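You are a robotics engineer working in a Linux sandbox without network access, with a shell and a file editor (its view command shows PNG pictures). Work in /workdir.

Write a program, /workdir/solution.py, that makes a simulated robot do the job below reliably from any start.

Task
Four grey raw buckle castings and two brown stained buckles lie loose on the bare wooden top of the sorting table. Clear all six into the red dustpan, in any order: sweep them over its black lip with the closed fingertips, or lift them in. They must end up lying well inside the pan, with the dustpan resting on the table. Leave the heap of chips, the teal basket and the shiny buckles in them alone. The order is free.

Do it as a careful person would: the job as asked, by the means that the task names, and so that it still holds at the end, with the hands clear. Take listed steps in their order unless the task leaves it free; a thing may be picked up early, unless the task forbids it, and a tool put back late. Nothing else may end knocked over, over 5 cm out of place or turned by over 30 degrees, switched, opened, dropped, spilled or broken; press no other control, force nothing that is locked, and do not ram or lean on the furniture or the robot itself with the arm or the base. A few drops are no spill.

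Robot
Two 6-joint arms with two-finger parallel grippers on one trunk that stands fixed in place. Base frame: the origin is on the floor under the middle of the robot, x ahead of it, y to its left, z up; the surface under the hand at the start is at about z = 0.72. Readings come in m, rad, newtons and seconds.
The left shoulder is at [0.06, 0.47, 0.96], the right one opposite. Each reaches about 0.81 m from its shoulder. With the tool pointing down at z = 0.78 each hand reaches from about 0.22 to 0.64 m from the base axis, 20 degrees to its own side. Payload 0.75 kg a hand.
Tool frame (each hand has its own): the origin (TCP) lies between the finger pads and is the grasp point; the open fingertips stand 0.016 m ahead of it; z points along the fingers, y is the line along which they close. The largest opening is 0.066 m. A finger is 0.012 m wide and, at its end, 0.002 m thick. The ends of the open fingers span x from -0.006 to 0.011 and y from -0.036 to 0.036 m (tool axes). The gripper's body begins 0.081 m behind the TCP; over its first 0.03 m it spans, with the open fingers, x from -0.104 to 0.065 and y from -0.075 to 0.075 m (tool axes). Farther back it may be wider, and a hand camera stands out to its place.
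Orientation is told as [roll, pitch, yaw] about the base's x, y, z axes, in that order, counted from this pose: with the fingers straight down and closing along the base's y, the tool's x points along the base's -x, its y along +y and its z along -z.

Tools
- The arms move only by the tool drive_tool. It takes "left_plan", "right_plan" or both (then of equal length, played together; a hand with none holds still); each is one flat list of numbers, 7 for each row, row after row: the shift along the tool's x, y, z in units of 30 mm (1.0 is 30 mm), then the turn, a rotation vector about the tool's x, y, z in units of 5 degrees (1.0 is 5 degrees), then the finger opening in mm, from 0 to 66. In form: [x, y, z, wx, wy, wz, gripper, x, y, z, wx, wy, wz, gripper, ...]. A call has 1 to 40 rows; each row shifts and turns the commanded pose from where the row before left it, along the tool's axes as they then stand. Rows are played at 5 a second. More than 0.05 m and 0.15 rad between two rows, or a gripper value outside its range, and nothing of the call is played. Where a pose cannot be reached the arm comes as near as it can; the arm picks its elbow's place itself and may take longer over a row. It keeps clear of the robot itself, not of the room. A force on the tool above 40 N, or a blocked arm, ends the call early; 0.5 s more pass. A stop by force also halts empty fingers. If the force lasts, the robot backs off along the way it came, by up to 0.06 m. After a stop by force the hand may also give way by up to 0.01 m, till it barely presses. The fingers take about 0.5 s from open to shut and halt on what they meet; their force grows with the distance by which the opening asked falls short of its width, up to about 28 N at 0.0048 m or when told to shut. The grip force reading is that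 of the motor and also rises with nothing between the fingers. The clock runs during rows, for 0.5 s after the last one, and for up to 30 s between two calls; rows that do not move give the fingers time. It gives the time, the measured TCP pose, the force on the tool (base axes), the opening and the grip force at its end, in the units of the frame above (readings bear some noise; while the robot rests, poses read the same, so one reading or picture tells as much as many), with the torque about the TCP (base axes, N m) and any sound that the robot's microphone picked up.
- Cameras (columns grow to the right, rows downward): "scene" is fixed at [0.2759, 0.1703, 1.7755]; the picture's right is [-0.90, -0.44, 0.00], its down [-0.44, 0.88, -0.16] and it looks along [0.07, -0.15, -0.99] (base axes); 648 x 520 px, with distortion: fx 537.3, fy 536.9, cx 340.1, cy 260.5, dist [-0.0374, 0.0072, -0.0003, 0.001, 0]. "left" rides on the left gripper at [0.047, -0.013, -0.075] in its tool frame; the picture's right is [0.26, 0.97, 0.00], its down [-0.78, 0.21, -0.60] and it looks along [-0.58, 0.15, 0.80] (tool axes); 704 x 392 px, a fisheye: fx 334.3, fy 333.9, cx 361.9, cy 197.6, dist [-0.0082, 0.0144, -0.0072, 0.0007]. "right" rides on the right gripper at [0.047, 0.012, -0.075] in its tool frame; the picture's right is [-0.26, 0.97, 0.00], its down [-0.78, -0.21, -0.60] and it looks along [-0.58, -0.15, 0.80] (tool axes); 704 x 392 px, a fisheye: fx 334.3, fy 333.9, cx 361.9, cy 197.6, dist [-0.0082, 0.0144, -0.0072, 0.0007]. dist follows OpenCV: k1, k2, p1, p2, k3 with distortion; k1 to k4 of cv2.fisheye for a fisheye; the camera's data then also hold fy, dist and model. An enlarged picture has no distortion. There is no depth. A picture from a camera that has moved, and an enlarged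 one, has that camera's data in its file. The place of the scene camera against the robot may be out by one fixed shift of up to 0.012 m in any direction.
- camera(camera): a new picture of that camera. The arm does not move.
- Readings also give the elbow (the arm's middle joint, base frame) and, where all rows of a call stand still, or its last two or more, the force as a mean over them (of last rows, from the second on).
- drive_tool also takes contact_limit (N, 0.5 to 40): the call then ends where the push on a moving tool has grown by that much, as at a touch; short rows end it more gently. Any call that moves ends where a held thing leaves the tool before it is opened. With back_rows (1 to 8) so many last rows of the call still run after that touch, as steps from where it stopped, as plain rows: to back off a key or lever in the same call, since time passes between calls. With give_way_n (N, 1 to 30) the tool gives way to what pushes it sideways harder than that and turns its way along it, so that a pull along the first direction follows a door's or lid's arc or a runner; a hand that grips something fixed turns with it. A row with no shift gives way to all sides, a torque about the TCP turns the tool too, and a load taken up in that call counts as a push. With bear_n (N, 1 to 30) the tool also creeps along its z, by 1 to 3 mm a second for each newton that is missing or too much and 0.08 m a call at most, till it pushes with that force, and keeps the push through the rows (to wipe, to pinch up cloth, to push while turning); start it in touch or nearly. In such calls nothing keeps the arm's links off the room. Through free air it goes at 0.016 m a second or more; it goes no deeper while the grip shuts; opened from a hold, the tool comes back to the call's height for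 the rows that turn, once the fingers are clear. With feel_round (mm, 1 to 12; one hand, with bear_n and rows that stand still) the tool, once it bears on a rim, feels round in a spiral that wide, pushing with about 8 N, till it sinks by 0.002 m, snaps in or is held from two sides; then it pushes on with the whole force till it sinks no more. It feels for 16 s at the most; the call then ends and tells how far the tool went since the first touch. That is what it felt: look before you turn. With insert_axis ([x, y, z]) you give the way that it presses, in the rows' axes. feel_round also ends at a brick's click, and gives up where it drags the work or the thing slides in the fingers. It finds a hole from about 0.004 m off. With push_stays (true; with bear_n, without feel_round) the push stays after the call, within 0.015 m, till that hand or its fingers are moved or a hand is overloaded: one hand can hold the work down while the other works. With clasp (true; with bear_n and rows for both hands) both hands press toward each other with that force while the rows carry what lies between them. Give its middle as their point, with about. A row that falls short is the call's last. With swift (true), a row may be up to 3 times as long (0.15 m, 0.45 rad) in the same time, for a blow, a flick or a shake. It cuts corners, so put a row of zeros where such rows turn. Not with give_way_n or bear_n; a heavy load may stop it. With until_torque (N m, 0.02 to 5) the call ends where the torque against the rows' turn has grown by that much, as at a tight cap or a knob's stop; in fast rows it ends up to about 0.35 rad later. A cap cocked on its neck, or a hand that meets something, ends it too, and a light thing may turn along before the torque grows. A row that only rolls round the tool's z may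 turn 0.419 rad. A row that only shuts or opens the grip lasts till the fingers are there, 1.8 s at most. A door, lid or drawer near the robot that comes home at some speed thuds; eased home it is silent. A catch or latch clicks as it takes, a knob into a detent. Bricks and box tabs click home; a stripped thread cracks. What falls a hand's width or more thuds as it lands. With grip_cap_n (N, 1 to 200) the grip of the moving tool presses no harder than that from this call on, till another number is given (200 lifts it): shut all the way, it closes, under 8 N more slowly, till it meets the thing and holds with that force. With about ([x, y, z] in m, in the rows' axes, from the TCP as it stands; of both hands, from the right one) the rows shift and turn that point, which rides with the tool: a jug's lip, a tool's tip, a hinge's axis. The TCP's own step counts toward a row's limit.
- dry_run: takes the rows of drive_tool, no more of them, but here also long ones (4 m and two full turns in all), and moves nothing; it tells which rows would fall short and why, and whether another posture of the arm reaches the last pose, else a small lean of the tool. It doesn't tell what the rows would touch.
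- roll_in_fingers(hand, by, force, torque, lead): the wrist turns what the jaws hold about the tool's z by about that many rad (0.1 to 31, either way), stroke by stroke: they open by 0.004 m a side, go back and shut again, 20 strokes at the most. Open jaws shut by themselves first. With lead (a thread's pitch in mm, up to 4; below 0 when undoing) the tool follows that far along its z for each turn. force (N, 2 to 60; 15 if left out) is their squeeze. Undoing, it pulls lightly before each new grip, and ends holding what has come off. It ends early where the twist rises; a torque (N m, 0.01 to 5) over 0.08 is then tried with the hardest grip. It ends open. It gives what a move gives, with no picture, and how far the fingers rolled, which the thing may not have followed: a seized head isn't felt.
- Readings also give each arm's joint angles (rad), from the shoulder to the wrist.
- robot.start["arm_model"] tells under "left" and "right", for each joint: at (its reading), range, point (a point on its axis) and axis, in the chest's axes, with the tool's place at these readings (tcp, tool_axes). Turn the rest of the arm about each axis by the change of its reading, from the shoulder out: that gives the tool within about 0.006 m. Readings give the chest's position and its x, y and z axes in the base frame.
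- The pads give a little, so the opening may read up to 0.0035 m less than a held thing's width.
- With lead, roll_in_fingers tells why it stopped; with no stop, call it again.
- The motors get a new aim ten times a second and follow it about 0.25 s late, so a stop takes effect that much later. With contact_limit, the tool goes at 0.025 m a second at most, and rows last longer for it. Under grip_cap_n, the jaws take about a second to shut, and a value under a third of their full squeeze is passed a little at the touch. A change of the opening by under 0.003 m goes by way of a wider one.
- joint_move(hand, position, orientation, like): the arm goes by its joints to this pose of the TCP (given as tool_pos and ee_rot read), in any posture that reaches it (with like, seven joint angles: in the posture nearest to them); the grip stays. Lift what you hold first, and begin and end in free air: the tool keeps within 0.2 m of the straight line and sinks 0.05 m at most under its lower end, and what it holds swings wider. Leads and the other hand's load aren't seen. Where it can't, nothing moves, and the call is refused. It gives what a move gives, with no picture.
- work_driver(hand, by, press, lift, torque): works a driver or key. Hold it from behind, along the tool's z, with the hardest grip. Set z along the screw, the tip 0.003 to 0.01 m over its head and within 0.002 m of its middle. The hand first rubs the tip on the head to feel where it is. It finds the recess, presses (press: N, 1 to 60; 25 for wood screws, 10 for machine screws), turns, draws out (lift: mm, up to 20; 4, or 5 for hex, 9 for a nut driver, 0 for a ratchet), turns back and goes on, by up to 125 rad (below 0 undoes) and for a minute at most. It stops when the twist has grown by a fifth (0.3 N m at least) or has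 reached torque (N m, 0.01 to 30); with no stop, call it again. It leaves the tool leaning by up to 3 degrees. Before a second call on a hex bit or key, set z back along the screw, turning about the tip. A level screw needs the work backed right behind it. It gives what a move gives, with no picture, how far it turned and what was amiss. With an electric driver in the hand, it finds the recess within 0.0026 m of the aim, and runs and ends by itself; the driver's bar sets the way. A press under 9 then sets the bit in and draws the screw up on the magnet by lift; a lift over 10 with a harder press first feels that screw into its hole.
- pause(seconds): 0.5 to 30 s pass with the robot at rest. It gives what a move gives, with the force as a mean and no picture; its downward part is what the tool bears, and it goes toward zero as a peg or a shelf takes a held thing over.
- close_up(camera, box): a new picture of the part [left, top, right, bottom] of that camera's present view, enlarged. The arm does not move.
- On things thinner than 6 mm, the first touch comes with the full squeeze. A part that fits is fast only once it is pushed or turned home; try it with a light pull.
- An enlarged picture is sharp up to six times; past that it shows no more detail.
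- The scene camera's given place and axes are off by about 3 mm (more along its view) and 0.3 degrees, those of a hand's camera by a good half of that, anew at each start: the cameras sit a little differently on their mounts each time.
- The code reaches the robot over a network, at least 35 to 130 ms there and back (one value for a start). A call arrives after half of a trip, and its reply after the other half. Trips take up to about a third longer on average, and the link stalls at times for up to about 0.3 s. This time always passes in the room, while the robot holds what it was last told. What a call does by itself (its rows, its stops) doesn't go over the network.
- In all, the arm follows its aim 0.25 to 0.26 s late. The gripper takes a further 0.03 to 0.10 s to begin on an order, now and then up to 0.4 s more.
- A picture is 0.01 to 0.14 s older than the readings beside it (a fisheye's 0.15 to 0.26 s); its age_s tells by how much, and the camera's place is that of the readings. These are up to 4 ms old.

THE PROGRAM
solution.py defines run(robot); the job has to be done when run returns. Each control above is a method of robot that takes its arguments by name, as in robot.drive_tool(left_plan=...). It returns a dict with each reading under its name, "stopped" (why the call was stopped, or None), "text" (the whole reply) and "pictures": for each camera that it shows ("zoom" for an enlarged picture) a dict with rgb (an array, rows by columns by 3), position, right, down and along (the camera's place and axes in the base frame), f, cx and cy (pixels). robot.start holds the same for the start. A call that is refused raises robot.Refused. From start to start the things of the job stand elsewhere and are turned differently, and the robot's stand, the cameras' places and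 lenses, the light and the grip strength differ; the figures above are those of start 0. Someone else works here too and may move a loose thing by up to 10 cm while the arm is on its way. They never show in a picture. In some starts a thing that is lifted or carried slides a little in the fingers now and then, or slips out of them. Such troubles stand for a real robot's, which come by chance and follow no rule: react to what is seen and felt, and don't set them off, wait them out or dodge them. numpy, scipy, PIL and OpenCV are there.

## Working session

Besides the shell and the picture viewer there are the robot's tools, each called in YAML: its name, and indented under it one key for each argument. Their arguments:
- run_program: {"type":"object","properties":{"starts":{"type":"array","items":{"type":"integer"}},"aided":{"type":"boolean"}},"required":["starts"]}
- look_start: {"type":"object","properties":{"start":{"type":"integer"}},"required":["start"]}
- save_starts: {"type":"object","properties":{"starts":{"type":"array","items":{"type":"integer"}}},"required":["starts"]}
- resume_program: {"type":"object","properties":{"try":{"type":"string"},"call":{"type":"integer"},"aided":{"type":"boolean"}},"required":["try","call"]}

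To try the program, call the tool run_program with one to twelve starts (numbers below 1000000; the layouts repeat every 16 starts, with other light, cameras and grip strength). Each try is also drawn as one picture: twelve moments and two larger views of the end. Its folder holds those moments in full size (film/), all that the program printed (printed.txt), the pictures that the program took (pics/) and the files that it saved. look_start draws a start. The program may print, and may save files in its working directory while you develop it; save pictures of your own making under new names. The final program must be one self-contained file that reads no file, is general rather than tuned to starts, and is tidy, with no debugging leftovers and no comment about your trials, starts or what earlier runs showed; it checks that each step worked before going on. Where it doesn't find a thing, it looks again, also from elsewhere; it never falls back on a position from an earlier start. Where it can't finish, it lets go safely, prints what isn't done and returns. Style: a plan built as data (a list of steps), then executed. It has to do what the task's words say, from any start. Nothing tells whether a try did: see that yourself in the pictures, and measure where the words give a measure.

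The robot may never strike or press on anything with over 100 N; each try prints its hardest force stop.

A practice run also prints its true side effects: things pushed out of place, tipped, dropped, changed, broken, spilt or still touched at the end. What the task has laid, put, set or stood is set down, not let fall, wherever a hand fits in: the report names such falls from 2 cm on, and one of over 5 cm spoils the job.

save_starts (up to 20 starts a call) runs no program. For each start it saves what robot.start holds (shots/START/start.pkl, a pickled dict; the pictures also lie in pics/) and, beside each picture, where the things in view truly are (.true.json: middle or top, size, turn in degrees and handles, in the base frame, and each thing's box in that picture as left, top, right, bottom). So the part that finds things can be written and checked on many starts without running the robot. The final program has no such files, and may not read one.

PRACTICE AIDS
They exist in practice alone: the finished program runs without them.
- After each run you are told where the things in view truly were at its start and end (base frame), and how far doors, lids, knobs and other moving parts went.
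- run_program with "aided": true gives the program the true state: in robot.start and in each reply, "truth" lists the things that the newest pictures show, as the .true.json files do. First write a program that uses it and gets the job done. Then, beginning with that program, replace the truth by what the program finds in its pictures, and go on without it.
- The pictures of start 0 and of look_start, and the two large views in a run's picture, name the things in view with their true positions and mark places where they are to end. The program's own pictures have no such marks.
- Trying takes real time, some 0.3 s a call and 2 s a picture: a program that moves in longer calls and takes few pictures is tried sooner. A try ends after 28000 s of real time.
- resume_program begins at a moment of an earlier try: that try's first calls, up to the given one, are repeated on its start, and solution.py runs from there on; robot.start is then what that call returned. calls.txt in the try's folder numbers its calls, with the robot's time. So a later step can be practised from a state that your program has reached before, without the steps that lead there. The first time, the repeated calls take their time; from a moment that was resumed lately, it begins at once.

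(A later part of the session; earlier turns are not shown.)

```bash
cd /workdir; grep -v "^ *[0-9.]* [lr] tip" runs/007_start15/trace.txt | grep -E 'make_room|approach|!!|pan |look|slide' | uniq | cut -c1-150 | head -50; sed -n 1,14p runs/007_start15/trace.txt | cut -c1-170
```

```text
   pan [ 0.3898 -0.0585] 89.6
-- approach  [ 0.3301 -0.2092] hd 1 ln 0 op 0.052 cost -0.12
   pan [ 0.4547 -0.1124] 91.9
!! approach: the pan is in the way
   pan [ 0.4548 -0.1124] 91.8
-- approach  [0.4147 0.1801] hd -58 ln 0 op 0.052 cost -0.17
   pan [ 0.4505 -0.1164] 91.8
   pan [ 0.4507 -0.1165] 92.0
-- approach  [0.4845 0.0451] hd -43 ln 8 op 0.052 cost -0.06
   pan [ 0.4528 -0.1182] 92.0
!! pinch: the fingers did not close on the piece's sides
   pan [ 0.4537 -0.1223] 91.2
-- approach  [0.5487 0.2244] hd -75 ln 0 op 0.052 cost -0.12
   pan [ 0.4499 -0.1206] 91.2
-- approach  [0.304  0.2551] hd -17 ln 0 op 0.052 cost -0.16
   pan [ 0.4531 -0.1231] 91.2
-- approach  [0.4992 0.3248] hd -4 ln 0 op 0.052 cost -0.17
   pan [ 0.4531 -0.1231] 91.2
-- approach  [ 0.3178 -0.2165] hd 90 ln 0 op 0.066 cost 0.18
   pan [ 0.4564 -0.1157] 91.2
   pan [ 0.4565 -0.1155] 91.3
-- approach  [ 0.4267 -0.3099] hd 2 ln 4 op 0.052 cost 0.12
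   pan [ 0.4548 -0.1159] 91.3
   pan [ 0.4548 -0.1161] 91.2
-- approach  [ 0.3828 -0.1962] hd 55 ln 24 op 0.052 cost 0.49
   pan [ 0.454  -0.1153] 91.2
-- slide (array([-0.0362, -0.017 ]),)
-- approach  [0.4878 0.0519] hd -40 ln 8 op 0.052 cost 0.20
   pan [ 0.4541 -0.122 ] 91.2
!! carry: stopped in row 2 (left hand): the held thing left the tool; the commanded pose is now the measured one
!! put_back: stopped in row 1 (left hand): the held thing left the tool; the commanded pose is now the measured one
   pan [ 0.4568 -0.1245] 90.7
-- approach  [ 0.3499 -0.2171] hd 56 ln 0 op 0.052 cost -0.17
   pan [ 0.4589 -0.1194] 90.7
-- approach  [0.485  0.0572] hd -34 ln 8 op 0.052 cost 0.46
   pan [ 0.457  -0.1247] 90.7
-- make_room (array([0.0303, 0.0175]),)
   pan [ 0.457  -0.1247] 90.7
   pan [ 0.4836 -0.1103] 93.0
-- approach  [ 0.4393 -0.2161] hd 0 ln 0 op 0.042 cost -0.04
   pan [ 0.4835 -0.1042] 93.0
   pan [ 0.484  -0.1042] 93.0
-- park 
   2.8 l tip 248.7 633.7 h 276.4 hd -0 ln -0.3 roll -1.5 lag -1.2 -5.9 -3.6 F [-7.5, -6.4, -5.3] op 66.0 
-- park 
   5.9 r tip 248.9 -636.1 h 273.5 hd 0 ln -0.1 roll 1.4 lag -1.1 3.5 -6.5 F [-9.2, 7.0, -4.9] op 66.3 
   pan [ 0.3898 -0.0585] 89.6
   pieces 511.8 332.2 86d s=0.77; 319.7 260.0 -107d s=0.75; 560.5 230.9 -165d s=0.74; 424.3 180.9 31d s=0.72; 330.1 -209.2 91d s=0.68; 450.6 -209.6 90d s=0.65
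-- approach  [ 0.3301 -0.2092] hd 1 ln 0 op 0.052 cost -0.12
  13.4 r tip 316.6 -248.7 h 124.4 hd 0 ln -0.1 roll 0.4 lag -3.8 -4.5 4.4 F [-9.7, -7.9, 1.4] op 66.3 
  14.6 r tip 323.2 -241.6 h 93.1 hd 0 ln 0.6 roll 1.0 lag 2.6 2.4 8.1 F [3.8, 2.6, 6.6] op 66.3 
  16.0 r tip 320.7 -210.2 h 82.3 hd 0 ln 0.2 roll 0.6 lag 0.6 -1.0 2.3 F [-9.2, -10.7, 1.9] op 66.3 
   skew [0.41 0.09 0.22]
   pieces 320.5 -210.0 91d s=0.79
   pan [ 0.4547 -0.1124] 91.9
!! approach: the pan is in the way
```

```bash
cd /workdir; for s in 14 16 15; do echo == $s; grep -B9 '!! pinch' runs/007_start$s/trace.txt | cut -c1-150; done
```

```text
== 14
   pieces 381.9 143.6 -133d s=0.86
 221.4 l tip 382.1 141.5 h 16.5 hd -43 ln 0.5 roll -0.0 lag 0.5 -6.9 6.5 F [0.5, -1.4, 5.1] op 52.4 
 222.2 l tip 379.9 145.4 h 7.5 hd -43 ln -0.6 roll -0.0 lag -1.4 -5.3 4.5 F [-7.7, 7.0, 5.7] op 52.4 
 223.1 l tip 380.2 145.1 h 7.1 hd -43 ln -0.6 roll 0.0 lag -1.1 -5.6 7.1 F [-10.2, 9.7, 10.3] op 52.4 
 223.9 l tip 380.3 145.1 h 7.2 hd -43 ln -0.6 roll 0.0 lag -1.0 -5.6 0.6 F [-5.8, 5.8, 2.7] op 52.4 
   pieces 382.7 143.0 -132d s=0.82
-- pinch  [0.3827 0.143 ] hd -42 ln 0 op 0.052 cost -0.20
   pan [ 0.3783 -0.0146] 89.6
 228.5 l tip 380.8 146.1 h 7.3 hd -43 ln -0.9 roll -0.1 lag -0.4 -4.6 0.7 F [-3.9, 3.8, 1.4] op 0.1 
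!! pinch: the fingers did not close on the piece's sides
--
 252.3 l tip 393.2 157.5 h 13.0 hd -39 ln -0.2 roll 0.1 lag -2.5 -1.5 3.0 F [-7.5, 6.2, 5.2] op 52.2 
 253.1 l tip 394.9 157.1 h 5.5 hd -39 ln -0.2 roll 0.1 lag -1.1 -1.8 2.5 F [-9.8, 8.1, 7.0] op 51.9 
 253.9 l tip 395.6 157.0 h 4.9 hd -39 ln 0.0 roll 0.1 lag -0.5 -1.9 4.9 F [-10.0, 8.4, 10.3] op 52.2 
 254.8 l tip 397.0 155.2 h 4.9 hd -39 ln 0.4 roll -0.1 lag 0.9 -3.6 7.9 F [-11.2, 8.6, 13.3] op 52.2 
 255.6 l tip 396.8 155.4 h 5.1 hd -39 ln 0.3 roll -0.1 lag 0.7 -3.4 -1.3 F [2.7, -1.4, -0.4] op 52.2 
   pieces 394.4 157.0 -128d s=0.82
-- pinch  [0.3944 0.157 ] hd -38 ln 0 op 0.052 cost -0.20
   pan [ 0.3782 -0.0137] 89.7
 262.0 l tip 395.1 155.5 h 5.6 hd -39 ln 0.1 roll -0.2 lag -0.9 -3.3 -0.8 F [1.2, -2.2, 1.1] op 19.8 
!! pinch: the fingers did not close on the piece's sides
== 16
 149.8 l tip 391.7 141.0 h 13.2 hd -41 ln -0.3 roll -0.1 lag -1.7 -1.0 3.2 F [-11.1, 10.6, 5.4] op 52.0 
 150.7 l tip 395.9 140.5 h 8.5 hd -41 ln 0.5 roll -0.2 lag 1.2 -2.8 5.5 F [-5.1, 3.2, 6.6] op 52.0 
 151.7 l tip 396.4 139.9 h 8.2 hd -42 ln 0.7 roll -0.3 lag 1.7 -3.3 8.2 F [-1.6, 1.7, 9.7] op 52.0 
 152.5 l tip 397.1 139.1 h 8.3 hd -42 ln 1.0 roll -0.2 lag 2.3 -4.1 11.3 F [-4.5, 3.9, 12.7] op 52.0 
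 153.3 l tip 396.6 139.5 h 8.3 hd -42 ln 0.8 roll -0.2 lag 1.9 -3.7 2.5 F [-0.4, -1.2, 1.4] op 51.8 
   pieces 393.6 141.7 -131d s=0.74
-- pinch  [0.3936 0.1417] hd -41 ln 0 op 0.052 cost -0.20
   pan [ 0.3754 -0.0121] 89.5
 157.8 l tip 395.5 141.2 h 8.3 hd -41 ln 0.4 roll -0.0 lag 0.8 -2.1 2.5 F [1.9, -3.7, 3.8] op 0.1 
!! pinch: the fingers did not close on the piece's sides
--
 180.5 l tip 400.9 157.4 h 15.0 hd -40 ln 0.0 roll -0.1 lag 0.3 -0.1 5.0 F [-6.7, 4.5, 6.0] op 52.4 
 181.3 l tip 400.5 157.6 h 7.2 hd -40 ln 0.0 roll -0.1 lag 0.4 0.4 4.2 F [-5.6, 5.4, 5.4] op 52.4 
 182.2 l tip 400.9 157.1 h 6.0 hd -40 ln 0.1 roll -0.1 lag 0.7 0.0 6.0 F [-8.1, 8.0, 9.0] op 52.5 
 182.9 l tip 401.3 156.7 h 5.9 hd -40 ln 0.3 roll -0.1 lag 1.1 -0.4 8.9 F [-9.8, 9.8, 11.6] op 52.5 
 183.7 l tip 401.2 156.7 h 5.9 hd -40 ln 0.2 roll -0.1 lag 1.0 -0.4 1.1 F [-3.5, 4.5, 2.4] op 52.5 
   pieces 401.0 156.7 -129d s=0.78
-- pinch  [0.401  0.1567] hd -39 ln 0 op 0.052 cost -0.20
   pan [ 0.3772 -0.0104] 89.1
 187.6 l tip 399.8 157.9 h 6.2 hd -40 ln -0.4 roll -0.2 lag -0.2 0.7 1.4 F [-3.0, 2.7, 2.3] op 0.0 
!! pinch: the fingers did not close on the piece's sides
== 15
  71.7 l tip 487.2 42.9 h 10.8 hd -43 ln 8.2 roll 0.1 lag 1.8 0.4 0.8 F [-15.2, 15.6, 4.8] op 51.7 
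  72.4 l tip 488.2 41.1 h 9.4 hd -43 ln 8.5 roll -0.0 lag 2.9 -1.6 6.4 F [-18.7, 18.8, 9.6] op 51.6 
  73.2 l tip 488.7 40.4 h 9.4 hd -43 ln 8.7 roll -0.0 lag 3.4 -2.3 9.4 F [-13.2, 13.9, 10.6] op 51.6 
  74.0 l tip 489.8 39.2 h 9.2 hd -43 ln 9.0 roll -0.1 lag 4.4 -3.4 12.2 F [-14.5, 13.8, 12.4] op 51.6 
  74.7 l tip 489.6 39.3 h 9.3 hd -43 ln 8.9 roll -0.1 lag 4.3 -3.3 3.7 F [-13.4, 12.8, 7.1] op 51.6 
   pieces 487.0 43.6 49d s=0.72
-- pinch  [0.487  0.0436] hd -41 ln 8 op 0.052 cost -0.06
   pan [ 0.4528 -0.1182] 92.0
  81.0 l tip 488.3 39.0 h 8.9 hd -43 ln 8.7 roll -0.0 lag 3.0 -3.7 3.3 F [-3.4, 3.4, 5.5] op 20.5 
!! pinch: the fingers did not close on the piece's sides
```

```bash
cd /workdir; for s in 14 15 17 18 19; do echo == $s; grep -B5 -A9 '!! carry: stopped' runs/007_start$s/trace.txt | cut -c1-135 | grep -v -e '^--' ; done
```

```text
== 14
   pan [ 0.3792 -0.0148] 89.4
 388.4 l tip 399.5 162.4 h 4.2 hd -37 ln 0.2 roll -0.2 lag 1.9 0.2 -3.0 F [-3.5, 2.8, -0.4] op 29.3 
 389.8 l tip 395.4 166.3 h 16.8 hd -37 ln -1.5 roll 0.2 lag -1.9 3.7 -17.3 F [-3.6, 2.7, 3.0] op 19.2 stopped in row 2 (left hand): the
!! carry: stopped in row 2 (left hand): the held thing left the tool; the commanded pose is now the measured one
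 391.8 l tip 396.0 165.2 h 16.6 hd -37 ln -1.1 roll -0.1 lag 0.6 -1.0 -0.1 F [0.2, 0.2, 1.9] op 0.0 
 393.6 l tip 391.0 169.5 h 111.3 hd -37 ln -3.0 roll 0.0 lag -4.1 3.0 -16.8 F [-0.4, 0.1, -8.7] op 0.0 
 396.7 l tip 246.6 636.9 h 271.9 hd -0 ln 0.5 roll -1.4 lag -3.6 -2.7 -8.1 F [-8.2, -6.6, -5.9] op 66.0 
   pan [ 0.379  -0.0164] 88.9
   pieces 441.9 44.8 41d s=0.81; 384.3 45.8 -142d s=0.79; 330.3 50.7 -149d s=0.78; 397.3 166.8 -128d s=0.76; 383.4 -8.2 146d s=0.75; 32
== 15
   pan [ 0.4541 -0.122 ] 91.2
 307.5 l tip 490.4 41.5 h 7.3 hd -40 ln 8.8 roll -0.1 lag 0.1 -5.1 2.3 F [11.0, -12.2, 3.7] op 29.4 
 309.0 l tip 485.0 47.1 h 13.1 hd -39 ln 6.8 roll 0.1 lag -4.9 0.1 -20.9 F [-1.8, 2.6, 0.7] op 19.1 stopped in row 2 (left hand): the h
!! carry: stopped in row 2 (left hand): the held thing left the tool; the commanded pose is now the measured one
 309.8 l tip 484.4 47.7 h 13.9 hd -40 ln 6.6 roll 0.2 lag -0.5 0.6 0.8 F [-13.7, 13.0, 0.5] op 7.4 stopped in row 1 (left hand): the he
!! put_back: stopped in row 1 (left hand): the held thing left the tool; the commanded pose is now the measured one
 311.7 l tip 485.8 47.0 h 13.6 hd -39 ln 7.0 roll 0.2 lag 1.3 -0.7 -0.3 F [1.8, -2.1, -0.2] op 0.0 
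 313.5 l tip 481.3 51.3 h 107.3 hd -39 ln 5.0 roll 0.3 lag -2.8 3.3 -20.7 F [-1.0, 1.7, -7.1] op 0.0 
 314.2 l tip 481.4 50.9 h 108.5 hd -39 ln 5.0 roll 0.3 lag -2.7 2.9 -19.5 F [-2.2, 3.1, -7.3] op 0.0 
== 17
   pan [ 0.4274 -0.0182] 90.5
 202.0 l tip 412.5 254.0 h 0.7 hd -54 ln -1.0 roll -0.2 lag 1.1 -0.7 -1.6 F [0.7, 0.3, -0.3] op 30.8 
 203.0 l tip 409.4 256.0 h 21.5 hd -55 ln -2.1 roll -0.7 lag -1.7 1.1 -12.6 F [4.4, -2.4, -9.6] op 28.4 
 203.7 l tip 411.1 252.9 h 23.9 hd -54 ln -1.8 roll -0.5 lag -14.2 74.2 -10.2 F [5.7, -4.0, 1.0] op 16.9 stopped in row 1 (left hand): 
!! carry: stopped in row 1 (left hand): the held thing left the tool; the commanded pose is now the measured one
 205.7 l tip 410.9 253.9 h 23.7 hd -55 ln -1.8 roll -0.6 lag -0.2 0.9 -0.2 F [3.5, -3.2, 0.7] op 0.2 
 207.5 l tip 405.0 257.5 h 114.3 hd -55 ln -3.6 roll -1.4 lag -5.7 4.3 -13.8 F [-0.7, 0.8, -9.0] op 0.2 
 210.3 l tip 254.1 641.8 h 272.3 hd -1 ln 0.2 roll -0.9 lag 4.1 2.0 -7.7 F [-5.6, -7.1, -6.0] op 65.8 
   pan [ 0.4278 -0.0183] 90.7
   pieces 375.6 53.7 38d s=0.79; 407.2 378.2 -51d s=0.76; 414.5 253.1 39d s=0.76; 672.8 276.8 -112d s=0.70; 376.2 -13.2 148d s=0.69; 39
== 18
   pan [ 0.3771 -0.0639] 89.7
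 330.4 l tip 331.4 345.1 h 1.0 hd -112 ln -0.2 roll -0.9 lag 0.9 -0.7 -1.0 F [3.4, -0.3, 0.1] op 31.2 
 331.4 l tip 329.9 346.0 h 29.4 hd -112 ln -0.2 roll -1.6 lag -0.4 0.1 -4.6 F [7.3, -2.3, -9.5] op 31.2 
 333.2 l tip 372.6 259.8 h 30.0 hd -88 ln -0.7 roll -1.3 lag -62.3 127.0 -4.0 F [11.3, -6.4, -8.8] op 20.4 stopped in row 6 (left hand)
!! carry: stopped in row 6 (left hand): the held thing left the tool; the commanded pose is now the measured one
 335.3 l tip 371.8 261.6 h 30.7 hd -88 ln -0.6 roll -1.2 lag -0.8 1.9 0.7 F [9.8, -7.4, -8.5] op 0.0 
 336.9 l tip 368.1 263.5 h 125.1 hd -88 ln -0.6 roll -1.6 lag -4.4 3.7 -2.9 F [-1.2, 0.3, -9.2] op 0.0 
 339.9 l tip 246.4 639.4 h 278.0 hd -1 ln 1.5 roll -1.8 lag -4.0 -0.1 -2.0 F [-6.2, -7.3, -6.3] op 65.9 
   pan [ 0.3791 -0.0653] 89.5
   pieces 379.5 -54.4 143d s=0.82; 436.2 -1.8 38d s=0.81; 378.3 -3.8 35d s=0.81; 324.3 3.2 28d s=0.79; 366.2 271.9 -5d s=0.73; 323.0 -5
== 19
   pan [ 0.378  -0.0612] 89.5
 220.8 l tip 404.5 291.1 h 0.3 hd -102 ln -0.0 roll -0.2 lag 0.5 -0.6 -1.7 F [1.3, 0.3, 0.4] op 31.2 
 221.8 l tip 401.6 293.0 h 23.6 hd -102 ln -0.3 roll -1.1 lag -2.1 1.2 -10.4 F [10.1, -6.0, -9.7] op 31.2 
 223.2 l tip 410.1 249.2 h 28.2 hd -87 ln -0.6 roll -1.0 lag -26.3 113.7 -5.8 F [12.3, -8.2, -8.7] op 19.8 stopped in row 5 (left hand)
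!! carry: stopped in row 5 (left hand): the held thing left the tool; the commanded pose is now the measured one
 225.1 l tip 410.3 250.4 h 28.5 hd -87 ln -0.6 roll -1.0 lag 0.2 1.2 0.3 F [11.6, -7.0, -8.2] op 0.1 
 226.7 l tip 408.8 253.1 h 126.1 hd -87 ln -0.9 roll -1.3 lag -1.2 3.9 -1.9 F [0.7, -0.7, -8.5] op 0.1 
 229.6 l tip 247.8 642.2 h 277.5 hd -0 ln 1.8 roll -1.3 lag -2.7 2.6 -2.4 F [-7.0, -6.5, -5.4] op 65.7 
   pan [ 0.3772 -0.0618] 89.1
   pieces 384.5 5.3 -145d s=0.79; 323.5 -0.6 -151d s=0.78; 325.5 -51.6 149d s=0.73; 406.8 257.4 0d s=0.73; 468.7 303.5 -16d s=0.72; 317
```

```bash
cd /workdir && ls && cat build.sh && wc -l src/* dev/* && cat src/10_head.py
```

```text
__pycache__
build.sh
dev
pics
runs
shots
solution.py
src
start0
view
#!/bin/sh
cd /workdir; cat src/10_head.py src/20_vision.py src/30_hand.py src/40_job.py > dev/vis.py
cat dev/vis.py "$@" > solution.py; python3 -m py_compile solution.py
     96 src/10_head.py
    327 src/20_vision.py
    296 src/30_hand.py
    397 src/40_job.py
     11 dev/data.py
     21 dev/drop.py
     45 dev/geo.py
     31 dev/p1.py
     75 dev/p2.py
     37 dev/probe_lib.py
     24 dev/shape.py
     18 dev/shove.py
      0 dev/src_004
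     12 dev/t_skew.py
     24 dev/t_vis.py
     99 dev/tilt.py
     39 dev/trace.py
   1116 dev/vis.py
   2668 totalwc: dev/src_004: Is a directory
```

```bash
cd /workdir && cat src/20_vision.py
```

```text
# ------------------------------------------------------------------------------------ pictures

class View:
    """A picture with its lens and the place of its camera."""

    def __init__(self, picture):
        self.picture = picture
        self.position = np.array(picture["position"], float)
        axes = np.array([picture["right"], picture["down"], picture["along"]]).T
        self.axes = Rotation.from_matrix(axes).as_matrix()

    def pixels(self, points):
        lens = self.picture
        x, y, z = np.moveaxis((points - self.position) @ self.axes, -1, 0)
        if lens.get("model") == "fisheye":
            radius = np.hypot(x, y) + 1e-12
            angle = np.arctan2(radius, z)
            scale = angle * np.polyval([*lens["dist"][3::-1], 1], angle ** 2) / radius
            u, v = x * scale, y * scale
        else:
            u, v = x / np.maximum(z, 1e-3), y / np.maximum(z, 1e-3)
            if lens.get("model") == "radial":
                k1, k2, p1, p2, k3 = lens["dist"]
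                r2 = u * u + v * v
                scale = np.polyval([k3, k2, k1, 1], r2)
                u, v = (u * scale + 2 * p1 * u * v + p2 * (r2 + 2 * u * u),
                        v * scale + 2 * p2 * u * v + p1 * (r2 + 2 * v * v))
        return np.stack([lens["f"] * u + lens["cx"], lens.get("fy", lens["f"]) * v + lens["cy"]], -1)

    def from_above(self, area, cell, height=THICKNESS):
        """The area of the table as seen from straight above."""
        places = grid(np.arange(area[0][0], area[1][0], cell), np.arange(area[0][1], area[1][1], cell))
        uv = self.pixels(above(places, height)).astype(np.float32)
        rgb = self.picture["rgb"]
        seen = ((uv > 0.5) & (uv < np.array(rgb.shape[1::-1]) - 1.5)).all(-1)
        return TopView(cv2.remap(rgb, uv, None, cv2.INTER_LINEAR).astype(np.float32), seen,
                       np.array(area[0], float), cell)


class HandView(View):
    """A hand camera's picture, whose place is set right for the hand's skew against its readings."""

    def __init__(self, picture, tcp, skew):
        super().__init__(picture)
        self.tcp, self.read_position, self.read_axes = tcp, self.position, self.axes
        self.correct(skew)

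    def correct(self, skew, shift=0.0):
        self.position = self.tcp + shift + skew @ (self.read_position - self.tcp)
        self.axes = skew @ self.read_axes

    def rays_to(self, places):
        return (above(places, 0) - self.position) @ self.axes

    def places_of(self, rays):
        rays = rays @ self.axes.T
        return self.position[:2] + rays[:, :2] * (TABLE_Z - self.position[2]) / rays[:, 2:]


@dataclass
class TopView:
    """A map of the table: columns run along the base's x, rows along its y."""
    rgb: np.ndarray
    seen: np.ndarray
    origin: np.ndarray
    cell: float

    def place(self, column, row):
        return self.origin + self.cell * np.array([column, row])

    def sample(self, layer, places):
        column, row = np.moveaxis((places - self.origin) / self.cell, -1, 0)
        return map_coordinates(layer, [row, column], order=1)

    def blur(self, layer, sigma):
        return cv2.GaussianBlur(layer.astype(np.float32), (0, 0), sigma / self.cell)

    def red(self):
        r, g, b = np.moveaxis(self.rgb, -1, 0)
        return self.seen & (r > 1.35 * np.maximum(g, b) + 8) & (g < 1.25 * b + 5)

    def teal(self):
        r, g, b = np.moveaxis(self.rgb, -1, 0)
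        return self.seen & (np.minimum(g, b) > 1.35 * r + 12)

    def table_level(self):
        return np.percentile(self.rgb.mean(-1)[self.seen], 75) if self.seen.any() else 255.0

    def correlate(self, layer, offsets, weights):
        """For each cell, the weighted sum of the layer at these offsets from it."""
        cells = np.round(offsets / self.cell).astype(int)
        half = np.abs(cells).max()
        kernel = np.zeros((2 * half + 1, 2 * half + 1), np.float32)
        np.add.at(kernel, (cells[:, 1] + half, cells[:, 0] + half), weights)
        return cv2.filter2D(layer, -1, kernel, borderType=cv2.BORDER_CONSTANT)


def around(xy, radius):
    return np.array([np.asarray(xy) - radius, np.asarray(xy) + radius])


def climb(score, start, steps):
    """The peak of a score next to the start."""
    simplex = np.vstack([np.zeros(len(steps)), np.eye(len(steps))])
    best = minimize(lambda x: -score(start + x * steps), simplex[0], method="Nelder-Mead",
                    options={"initial_simplex": simplex, "xatol": 0.05, "fatol": 1e-3})
    return start + best.x * steps, -best.fun


# -------------------------------------------------------------------------- finding the pieces

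def rounded_outline(half_width, y_low, y_high, radius_low, radius_high):
    """Evenly spaced points on a rectangle with round corners, as rows of x, y, normal angle."""
    path = []
    for quarter, (side, y, radius) in enumerate([
            (1, y_high - radius_high, radius_high), (-1, y_high - radius_high, radius_high),
            (-1, y_low + radius_low, radius_low), (1, y_low + radius_low, radius_low)]):
        for angle in np.linspace(quarter, quarter + 1, 7) * np.pi / 2:
            path.append([side * (half_width - radius) + radius * np.cos(angle),
                         y + radius * np.sin(angle), angle])
    path = np.array(path + [path[0][:2] + [2 * np.pi]])
    length = np.r_[0, np.cumsum(np.linalg.norm(np.diff(path[:, :2], axis=0), axis=1))]
    stations = np.arange(0, length[-1], 0.001)
    return np.column_stack([np.interp(stations, length, column) for column in path.T])


BUCKLE_EDGES = np.vstack([rounded_outline(0.0140, -0.0165, 0.0165, 0.0055, 0.0100),
                          rounded_outline(0.0100, -0.0136, -0.0062, 0.0020, 0.0020),
                          rounded_outline(0.0100, -0.0032, 0.0002, 0.0016, 0.0016),
                          rounded_outline(0.0095, 0.0032, 0.0066, 0.0016, 0.0016)])


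class EdgeMap:
    """The direction of the edges in a top view, whichever of their sides is the brighter."""

    def __init__(self, top):
        self.top = top
        smooth = top.blur(np.log(top.rgb + 30), 0.0005)
        gx = cv2.Sobel(smooth, -1, 1, 0) / (8000 * top.cell)
        gy = cv2.Sobel(smooth, -1, 0, 1) / (8000 * top.cell)
        cos2, sin2 = (gx * gx - gy * gy).mean(-1), (2 * gx * gy).mean(-1)
        seen = cv2.erode(top.seen.astype(np.uint8), np.ones((7, 7), np.uint8))
        weight = seen / (np.hypot(cos2, sin2) + 0.03 ** 2)
        self.cos2, self.sin2 = cos2 * weight, sin2 * weight

    def fit(self, pose):
        """How well a buckle at the pose (x, y, yaw) fits the edges: 1 at best, 0 by chance."""
        places = pose[:2] + BUCKLE_EDGES[:, :2] @ turn(pose[2]).T
        doubled = 2 * (BUCKLE_EDGES[:, 2] + pose[2])
        return np.mean(self.top.sample(self.cos2, places) * np.cos(doubled)
                       + self.top.sample(self.sin2, places) * np.sin(doubled))

    def best_fits(self):
        """For each cell, the best fit over all yaws, and that yaw."""
        best = np.full(self.cos2.shape, -1, np.float32)
        best_yaw = np.zeros_like(best)
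        for yaw in np.radians(np.arange(0, 360, 10)):
            offsets, doubled = BUCKLE_EDGES[:, :2] @ turn(yaw).T, 2 * (BUCKLE_EDGES[:, 2] + yaw)
            fit = (self.top.correlate(self.cos2, offsets, np.cos(doubled))
                   + self.top.correlate(self.sin2, offsets, np.sin(doubled))) / len(offsets)
            best_yaw[fit > best] = yaw
            np.maximum(best, fit, out=best)
        return best, best_yaw


def among_the_stock(top, xy):
    """Whether a place lies in the teal basket or on the heap of red and teal chips."""
    angles = np.radians(np.arange(0, 360, 5))
    ring = xy + np.array([radius * np.c_[np.cos(angles), np.sin(angles)]
                          for radius in np.arange(0.020, 0.042, 0.003)])
    seen, teal, red = (top.sample(layer.astype(np.float32), ring).sum()
                       for layer in (top.seen, top.teal(), top.red()))
    return teal > 0.3 * seen or min(teal, red) > 0.03 * seen


def find_pieces(top, least_score=0.5):
    """The loose buckles in a top view, known by their outline and three slots; best first."""
    edges = EdgeMap(top)
    fits, yaws = edges.best_fits()
    steps = np.array([0.001, 0.001, 0.06])
    found = []
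    while fits.max() > 0.85 * least_score:
        row, column = np.unravel_index(fits.argmax(), fits.shape)
        xy, yaw = top.place(column, row), yaws[row, column]
        cv2.circle(fits, (int(column), int(row)), int(0.024 / top.cell), -1.0, -1)
        if among_the_stock(top, xy):
            continue
        pose, score = max((climb(edges.fit, np.r_[xy, yaw + flip], steps) for flip in (0, np.pi)),
                          key=lambda peak: peak[1])
        if score > least_score:
            found.append((score, Placed(pose[:2], wrap(pose[2]))))
    return [piece for _, piece in sorted(found, key=lambda entry: -entry[0])]


# ----------------------------------------------------------------------------- finding the pan

def pan_pattern(spacing):
    """Points on and about the pan, with the weights that red and black have there."""
    points = grid(np.arange(-0.13, PAN_LIP_END + 0.025, spacing),
                  np.arange(-0.145, 0.1451, spacing)).reshape(-1, 2)
    x, y = points[:, 0], np.abs(points[:, 1])
    within = y < PAN_HALF_WIDTH
    floor = within & (x > 0) & (x < PAN_FLOOR_END)
    lip = within & (x >= PAN_FLOOR_END) & (x < PAN_LIP_END)
    rim = (x > -0.025) & (y > 2 * HANDLE_HALF_WIDTH) & ~floor
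    handle = (x < 0) & (y < HANDLE_HALF_WIDTH)
    red = (floor | handle) / floor.sum() - 0.5 * rim / rim.sum()
    about_lip = (x > PAN_FLOOR_END - 0.025) & ~lip
    black = lip / lip.sum() - 0.7 * about_lip / about_lip.sum()
    return points, red, black


def find_pan(view, last_seen=None):
    """The dustpan, known by its red floor and black lip, or None.

    With an arm hiding a part of it, it is taken to lie where it was unless that fits clearly worse.
    """
    def layers(top):
        black = top.seen & (top.rgb.max(-1) < 0.55 * top.table_level()) & ~top.red()
        return top.blur(top.red(), top.cell), top.blur(black, top.cell)

    top = view.from_above(WORK_AREA + [[-0.05], [0.05]], 0.005)
    red, black = layers(top)
    points, red_weights, black_weights = pan_pattern(0.005)
    guesses = []
    for yaw in np.radians(np.arange(0, 360, 6)):
        offsets = points @ turn(yaw).T
        fit = top.correlate(red, offsets, red_weights) + 0.5 * top.correlate(black, offsets, black_weights)
        row, column = np.unravel_index(fit.argmax(), fit.shape)
        guesses.append((fit.max(), *top.place(column, row), yaw))
    guess = np.array(max(guesses)[1:])

    top = view.from_above(around(guess[:2], 0.32), 0.002)
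    red, black = layers(top)
    points, red_weights, black_weights = pan_pattern(0.0037)

    def fit(pose):
        places = Placed(pose[:2], pose[2]).to_base(points)
        return (top.sample(red, places) @ red_weights + top.sample(black, places) @ black_weights) / 2

    pose, score = climb(fit, guess, np.array([0.004, 0.004, 0.03]))
    found = Placed(pose[:2], wrap(pose[2]))
    if last_seen is None:
        return found if score > 0.55 else None
    return found if score > max(0.3, fit(np.r_[last_seen.xy, last_seen.yaw]) + 0.04) else last_seen


# ----------------------------------------------------------- measuring the hand's true attitude

def wood_grain(top):
    """The fine pattern of the bare table, and where the table is bare."""
    grey = top.rgb.mean(-1)
    bare = (top.seen & (grey > 0.5 * top.table_level()) & ~top.teal()
            & (top.rgb.min(-1) > 0.55 * top.rgb.max(-1)))
    bare = cv2.erode(bare.astype(np.uint8), np.ones((7, 7), np.uint8))
    fine, coarse = (top.blur(np.log(grey + 10) * bare, sigma) / (top.blur(bare, sigma) + 1e-4)
                    for sigma in (0.0006, 0.004))
    return np.clip((fine - coarse) * bare, -0.04, 0.04), bare


def match_grain(first, second, area, reach, cell=0.0006, half=18):
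    """Rays of two views to the same patches of grain, and how sharply each pair is fixed."""
    tops = [view.from_above(area, cell, height=0) for view in (first, second)]
    (grain, bare), (other_grain, other_bare) = map(wood_grain, tops)
    usable = cv2.blur((bare & other_bare).astype(np.float32), (2 * half + 1,) * 2) > 0.97
    reach = int(reach / cell)
    wide = half + reach
    here, there, weights = [], [], []
    for row in range(wide, grain.shape[0] - wide, half):
        for column in range(wide, grain.shape[1] - wide, half):
            patch = grain[row - half:row + half + 1, column - half:column + half + 1]
            if not usable[row, column] or patch.std() < 0.001:
                continue
            window = other_grain[row - wide:row + wide + 1, column - wide:column + wide + 1]
            fits = cv2.matchTemplate(window, patch, cv2.TM_CCOEFF_NORMED)
            j, i = np.unravel_index(fits.argmax(), fits.shape)
            if fits[j, i] < 0.55 or not (0 < i < 2 * reach and 0 < j < 2 * reach):
                continue
            peak = fits[j - 1:j + 2, i - 1:i + 2].astype(float)
            slope = np.array([peak[1, 2] - peak[1, 0], peak[2, 1] - peak[0, 1]]) / 2
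            twist = (peak[2, 2] + peak[0, 0] - peak[2, 0] - peak[0, 2]) / 4
            bend = -np.array([[peak[1] @ [1, -2, 1], twist], [twist, peak[:, 1] @ [1, -2, 1]]])
            if np.linalg.eigvalsh(bend)[0] < 1e-3:
                continue
            dx, dy = np.clip(np.linalg.solve(bend, slope), -1, 1) + [i - reach, j - reach]
            here.append(tops[0].place(column, row))
            there.append(tops[0].place(column + dx, row + dy))
            weights.append(4 / cell * np.linalg.cholesky(bend / (1.03 - peak[1, 1])).T)
    return (first.rays_to(np.reshape(here, (-1, 2))), second.rays_to(np.reshape(there, (-1, 2))),
            np.array(weights))


def measure_skew(first, second, area, known_skew):
    """The turn from the hand's read attitude to its true one, or None if the grain doesn't tell.

    Two pictures from different places agree about the flat table only under the right skew.
    The unknowns: the skew, the height's error, and how turn and place erred anew in between.
    """
    spread = np.array([0.05] * 3 + [0.001] + [0.015] * 3 + [0.0008] * 3)

    def apply(x):
        skew = rotation(x[:3]) @ known_skew
        first.correct(skew, [0, 0, x[3]])
        skew = rotation(x[4:7]) @ skew
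        second.correct(skew, x[7:] + [0, 0, x[3]])
        return skew

    def gaps(x):
        apply(x)
        return np.einsum("nij,nj->ni", weights, first.places_of(rays) - second.places_of(other_rays))

    x = np.zeros(len(spread))
    for reach, tolerances in ((0.010, (8, 8, 3, 3, 1.5)), (0.004, (2, 1.5, 1.5))):
        apply(x)
        rays, other_rays, weights = match_grain(first, second, area, reach)
        if len(rays) < 15:
            return None
        for tolerance in tolerances:
            trust = 1 / (1 + (gaps(x) ** 2).sum(1, keepdims=True) / tolerance ** 2)
            fit = least_squares(lambda x: np.r_[(trust * gaps(x)).ravel(), x / spread], x,
                                x_scale=spread, method="lm")
            x = fit.x
    agreeing = np.linalg.norm(gaps(x), axis=1) < 2
    tilt_doubt = np.sqrt(np.diag(np.linalg.inv(fit.jac.T @ fit.jac))[:2].max())
    return apply(x) if agreeing.mean() > 0.6 and tilt_doubt < np.radians(0.8) else None
```

```bash
cd /workdir && cat src/30_hand.py
```

```text
# ------------------------------------------------------------------------------------ the hand

@dataclass
class Pose:
    """The fingertips over a place: level with each other, and leaning toward the heading."""
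    xy: np.ndarray
    heading: float = 0.0
    lean: float = 0.0

    @property
    def axes(self):
        return rotation([0, 0, self.heading]) @ rotation([0, -self.lean, 0]) @ FINGERS_DOWN

    @property
    def forward(self):
        return turn(self.heading)[:, 0]

    @property
    def sideways(self):
        return turn(self.heading)[:, 1]

    def shifted(self, shift):
        return replace(self, xy=self.xy + shift)

    def backed_off(self, height, further=0.0):
        """The pose from which the fingers, at that height, point at this one's place."""
        return self.shifted(-(height * np.tan(self.lean) + further) * self.forward)


class Hand:
    """One arm: keeps track of its commanded pose and makes up for its soft, sticky joints."""

    SINKING_LAG = 0.006     # the tool stays this far over its command on the way down,
    OUTWARD_LAG = 0.004     # and this much farther from the shoulder;
    RISING_LAG = 0.018      # on the way up it stays as much as this under it
    STIFFNESS = 1100        # N per metre that the command lies beyond the tool

    def __init__(self, robot, side):
        self.robot, self.side = robot, side
        self.shoulder = np.add(robot.start["arm_model"][side]["point"][1], robot.start["chest position"])
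        self.skew = np.eye(3)
        self.opening_asked = FULL_OPENING
        self.read(robot.start)
        self.aim_where_it_is()

    def read(self, reply):
        self.tcp = np.array(reply[self.side + "_tool_pos"])
        self.read_axes = Rotation.from_euler("xyz", reply[self.side + "_ee_rot"]).as_matrix() @ FINGERS_DOWN
        self.opening = reply[self.side + "_opening"]
        self.upward_force = reply[self.side + "_wrist_force"][2]

    def aim_where_it_is(self):
        self.aim_tcp, self.aim_axes = self.tcp, self.read_axes
        self.aim_heading = self.pose.heading

    @property
    def axes(self):
        return self.skew @ self.read_axes

    @property
    def tip(self):
        return self.tcp + self.axes @ TIP

    @property
    def height(self):
        return self.tip[2] - TABLE_Z

    @property
    def aim_height(self):
        return self.height + self.aim_tcp[2] - self.tcp[2]

    @property
    def pose(self):
        xy, axes = self.tip[:2], self.axes
        heading = self.unwound(xy, np.arctan2(-axes[0, 1], axes[1, 1]))
        return Pose(xy, heading, np.arcsin(-axes[2, 0]))

    @property
    def holds_something(self):
        return self.opening_asked == 0 and self.opening > 0.0018

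    def bearing(self, xy):
        dx, dy = xy - self.shoulder[:2]
        return np.arctan2(dy, dx)

    def unwound(self, xy, heading):
        """The heading as the wrist gets to it, within half a turn of pointing away from the shoulder."""
        return self.bearing(xy) + wrap(heading - self.bearing(xy))

    def reaches(self, pose):
        wrist = above(pose.xy, 0.05) - WRIST_TO_TIP * pose.axes[:, 2]
        return np.linalg.norm(wrist - self.shoulder) < WRIST_REACH

    def upright_at(self, xy):
        """The pose over a place with the least lean that reaches it."""
        poses = [Pose(xy, self.bearing(xy), lean) for lean in np.radians(np.arange(0, 45, 2))]
        return next(filter(self.reaches, poses), poses[-1])

    def drive(self, tcp, axes, heading, speed, rest_rows=0):
        """Move the command along a straight line."""
        spin = heading - self.aim_heading
        tilt = rotation_vector(rotation([0, 0, -spin]) @ axes @ self.aim_axes.T)
        way = tcp - self.aim_tcp
        count = int(np.clip(np.ceil(max(5 * np.linalg.norm(way) / speed,
                                        (abs(spin) + np.linalg.norm(tilt)) / 0.13)), 1, 40 - rest_rows))
        rows, before = [], self.aim_axes
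        for part in np.arange(1, count + 1) / count:
            after = rotation([0, 0, part * spin]) @ rotation(part * tilt) @ self.aim_axes
            rows.append([*(way / count) @ before / 0.03, *rotation_vector(before.T @ after) / np.radians(5)])
            before = after
        rows += [[0] * 6] * rest_rows
        plan = [float(value) for row in rows for value in [*row, 1000 * self.opening_asked]]
        reply = self.robot.drive_tool(**{self.side + "_plan": plan}, grip_cap_n=GRIP_FORCE)
        self.read(reply)
        self.aim_tcp, self.aim_axes, self.aim_heading = tcp, axes, heading
        if reply["stopped"]:
            self.aim_where_it_is()
            raise StepFailed(reply["stopped"])

    def move(self, pose, height, speed=0.22, rest_rows=0):
        self.drive(above(pose.xy, height) - pose.axes @ TIP, self.skew.T @ pose.axes, pose.heading,
                   speed, rest_rows)

    def move_by(self, step, speed=0.1):
        self.drive(self.aim_tcp + step, self.aim_axes, self.aim_heading, speed)

    def move_up(self, step):
        self.move_by([0, 0, step])

    def hover(self, pose, height):
        """Sink to a pose through free air, and learn from the known lag where the command stands.

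        A stop or the edge of the arm's reach resets the command to a place that no reading tells.
        """
        self.move(pose, height + 0.035)
        self.move(pose, height, speed=0.1, rest_rows=1)
        outward = turn(self.bearing(pose.xy))[:, 0]
        self.aim_tcp = self.tcp - np.r_[self.OUTWARD_LAG * outward, self.SINKING_LAG]

    def rise_to(self, height):
        """Go straight up till the fingertips are at least so high."""
        if self.height < height:
            self.move_up(max(0.0, height + self.RISING_LAG - self.aim_height))
        if self.height < height - 0.003:
            self.move_up(height - self.height + 0.003)

    def sink_toward(self, pose, height, rest_rows=0):
        """Go down to a height, adding to the command what the tool is still off the pose."""
        tcp = above(pose.xy, height - self.SINKING_LAG) - pose.axes @ TIP
        tcp[:2] += np.clip(self.aim_tcp - self.tcp, -0.012, 0.012)[:2]
        lag = np.clip(rotation_vector(self.aim_axes @ self.read_axes.T), -0.03, 0.03)
        self.drive(tcp, rotation(lag) @ self.skew.T @ pose.axes, pose.heading, 0.06, rest_rows)
        if self.height > height + 0.005 and self.upward_force > 10:
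            raise StepFailed("the hand met something on its way down")

    def feel_down(self, lowest):
        """Go down in small steps till the tool rests on something or is low enough; tell if it rests.

        Friction alone can hold the arm for a step, so a stall counts only with a rise in force
        or when it lasts.
        """
        step, stalls, free_force = 0.003, 0, max(self.upward_force, 4.0)
        while self.height > lowest:
            height = self.height
            self.move_up(-step)
            if height - self.height > 0.4 * step:
                stalls, free_force = 0, np.clip(self.upward_force, 4.0, free_force + 1.0)
            elif self.upward_force > free_force - 1.0:
                stalls += 1
                if self.upward_force - free_force > (4.0, 1.5, 1.5, 1.5, -np.inf)[stalls - 1]:
                    return True
        return False

    def ease_off(self):
        """Take the push away, so that the fingers can slide on what they rest on."""
        self.move_up(np.clip((self.upward_force - 3.0) / self.STIFFNESS, 0.003, 0.011))

    def touch_down(self):
        if not self.feel_down(lowest=-0.012) or self.height > 0.014:
            raise StepFailed("the fingertips did not come to rest on the surface")

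    def set_opening(self, opening):
        self.opening_asked = min(opening, FULL_OPENING)
        self.move_up(0.0)

    def wait_for_fingers(self):
        self.drive(self.aim_tcp, self.aim_axes, self.aim_heading, speed=0.1, rest_rows=6)

    def look(self):
        picture = self.robot.camera(camera=self.side)["pictures"][self.side]
        return HandView(picture, self.tcp, self.skew)


# ------------------------------------------------------------------------- choosing where to go

def pan_obstacles(pan):
    """Points on the pan's walls and handle, from their top edges down."""
    across = np.linspace(-PAN_HALF_WIDTH, PAN_HALF_WIDTH, 41)
    tops = [(0, y, PAN_WALL_HEIGHT) for y in across]
    tops += [(x, side * PAN_HALF_WIDTH, np.interp(x, [0.03, PAN_LIP_END], [PAN_WALL_HEIGHT, 0.006]))
             for x in np.linspace(0, PAN_LIP_END, 37) for side in (-1, 1)]
    tops += [(x, side * HANDLE_HALF_WIDTH, HANDLE_HEIGHT)
             for x in np.linspace(-HANDLE_LENGTH, 0.005, 23) for side in (-1, 0, 1)]
    tops = np.array(tops)
    return np.vstack([above(pan.to_base(tops[:, :2]), part * tops[:, 2]) for part in (1, 0.65, 0.3)])


def piece_obstacles(pieces):
    spots = grid(np.linspace(-1, 1, 5) * PIECE_HALF_WIDTH, np.linspace(-1, 1, 7) * 0.02).reshape(-1, 2)
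    return np.reshape([above(piece.to_base(spots), THICKNESS) for piece in pieces], (-1, 3))


def clearance(pose, opening, obstacles):
    """The gap between obstacles and the hand, with its fingertips on the table."""
    x, y, z = ((obstacles - above(pose.xy, 0)) @ pose.axes).T
    back = np.maximum(-z, 0)
    fingers = np.max([z, np.abs(x) - 0.006 - 0.15 * back,
                      np.abs(y) - opening / 2 - 0.002 - 0.45 * back], 0)
    body = np.max([z + 0.085, x - 0.065, -x - 0.105, np.abs(y) - 0.075], 0)
    return np.minimum(fingers, body).min(initial=0.1)


@dataclass
class Grasp:
    pose: Pose
    span: float         # the most that the piece measures between the fingers
    opening: float
    cost: float


def choose_grasp(hand, piece, obstacles, failed_headings):
    """The best way for a hand to pinch a piece: upright, square on its sides, clear of all else."""
    obstacles = obstacles[np.linalg.norm(obstacles[:, :2] - piece.xy, axis=1) < 0.2]
    options = []
    for quarter in range(4):
        lengthwise = quarter % 2 == 0
        span = 2 * (PIECE_HALF_LENGTH if lengthwise else PIECE_HALF_WIDTH)
        for askew in np.radians([0, -12, 12]):
            heading = hand.unwound(piece.xy, piece.yaw + quarter * np.pi / 2 + askew)
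            wrist_turn = abs(heading - hand.bearing(piece.xy))
            failures = sum(abs(wrap(heading - failed)) < 0.5 for failed in failed_headings)
            for lean in np.radians(np.arange(0, 41, 4)):
                pose = Pose(piece.xy, heading, lean)
                if wrist_turn > 2.4 or not hand.reaches(pose):
                    continue
                for play in (0.020, 0.010):
                    opening = min(span + play, FULL_OPENING)
                    gap = clearance(pose, opening, obstacles)
                    cost = (lean + 0.3 * lengthwise + abs(askew) + 0.1 * wrist_turn + 0.25 * failures
                            - 10 * play + 100 * max(0.0, 0.010 - gap))
                    options.append(Grasp(pose, span, opening, cost))
    return min(options, key=lambda grasp: grasp.cost, default=None)


def on_pan(pan, xy, margin=0.0):
    x, y = pan.to_local(xy)
    return -margin < x < PAN_LIP_END + margin and abs(y) < PAN_HALF_WIDTH + margin


def well_inside(pan, piece):
    x, y = pan.to_local(piece.xy)
    return 0 < x < PAN_FLOOR_END - 0.035 and abs(y) < PAN_HALF_WIDTH


def choose_spot(pan, taken, start, hand):
    """A free spot on the pan's floor, near the start and the shoulder; if it can be, one of six slots."""
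    slots = grid([0.05, 0.106], [-0.056, 0, 0.056]).reshape(-1, 2)
    local = grid(np.arange(0.042, 0.111, 0.004), np.arange(-0.084, 0.085, 0.004)).reshape(-1, 2)
    spots = pan.to_base(local)
    cost = (np.linalg.norm(spots - hand.shoulder[:2], axis=1) + np.linalg.norm(spots - start, axis=1)
            + 4 * np.linalg.norm(local[:, None] - slots, axis=-1).min(1))
    for spot in taken:
        cost += 20 * np.maximum(0, 0.05 - np.linalg.norm(local - spot, axis=1))
    return spots[cost.argmin()]


def choose_route(pan, start, goal):
    """Legs (place, height) from the start to a goal in the pan that stay low as long as they can."""
    obstacles = pan_obstacles(pan)

    def leg(a, b):
        way = np.linspace(a, b, 40)
        near = np.linalg.norm(obstacles[:, None, :2] - way, axis=-1).min(1) < 0.035
        return b, max(LOW_HEIGHT, obstacles[near, 2].max(initial=0) - TABLE_Z + 0.012)

    def cost(legs):
        lengths = np.linalg.norm(np.diff([start] + [xy for xy, _ in legs], axis=0), axis=1)
        return sum((length + 0.05) * height for length, (_, height) in zip(lengths, legs))

    gates = pan.to_base([[PAN_LIP_END + 0.025, pan.to_local(goal)[1]], [-0.05, -0.065], [-0.05, 0.065]])
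    routes = [[leg(start, gate), leg(gate, goal)] for gate in gates]
    if np.linalg.norm(start - goal) < 0.16:
        routes.append([leg(start, goal)])
    return min(routes, key=cost)
```

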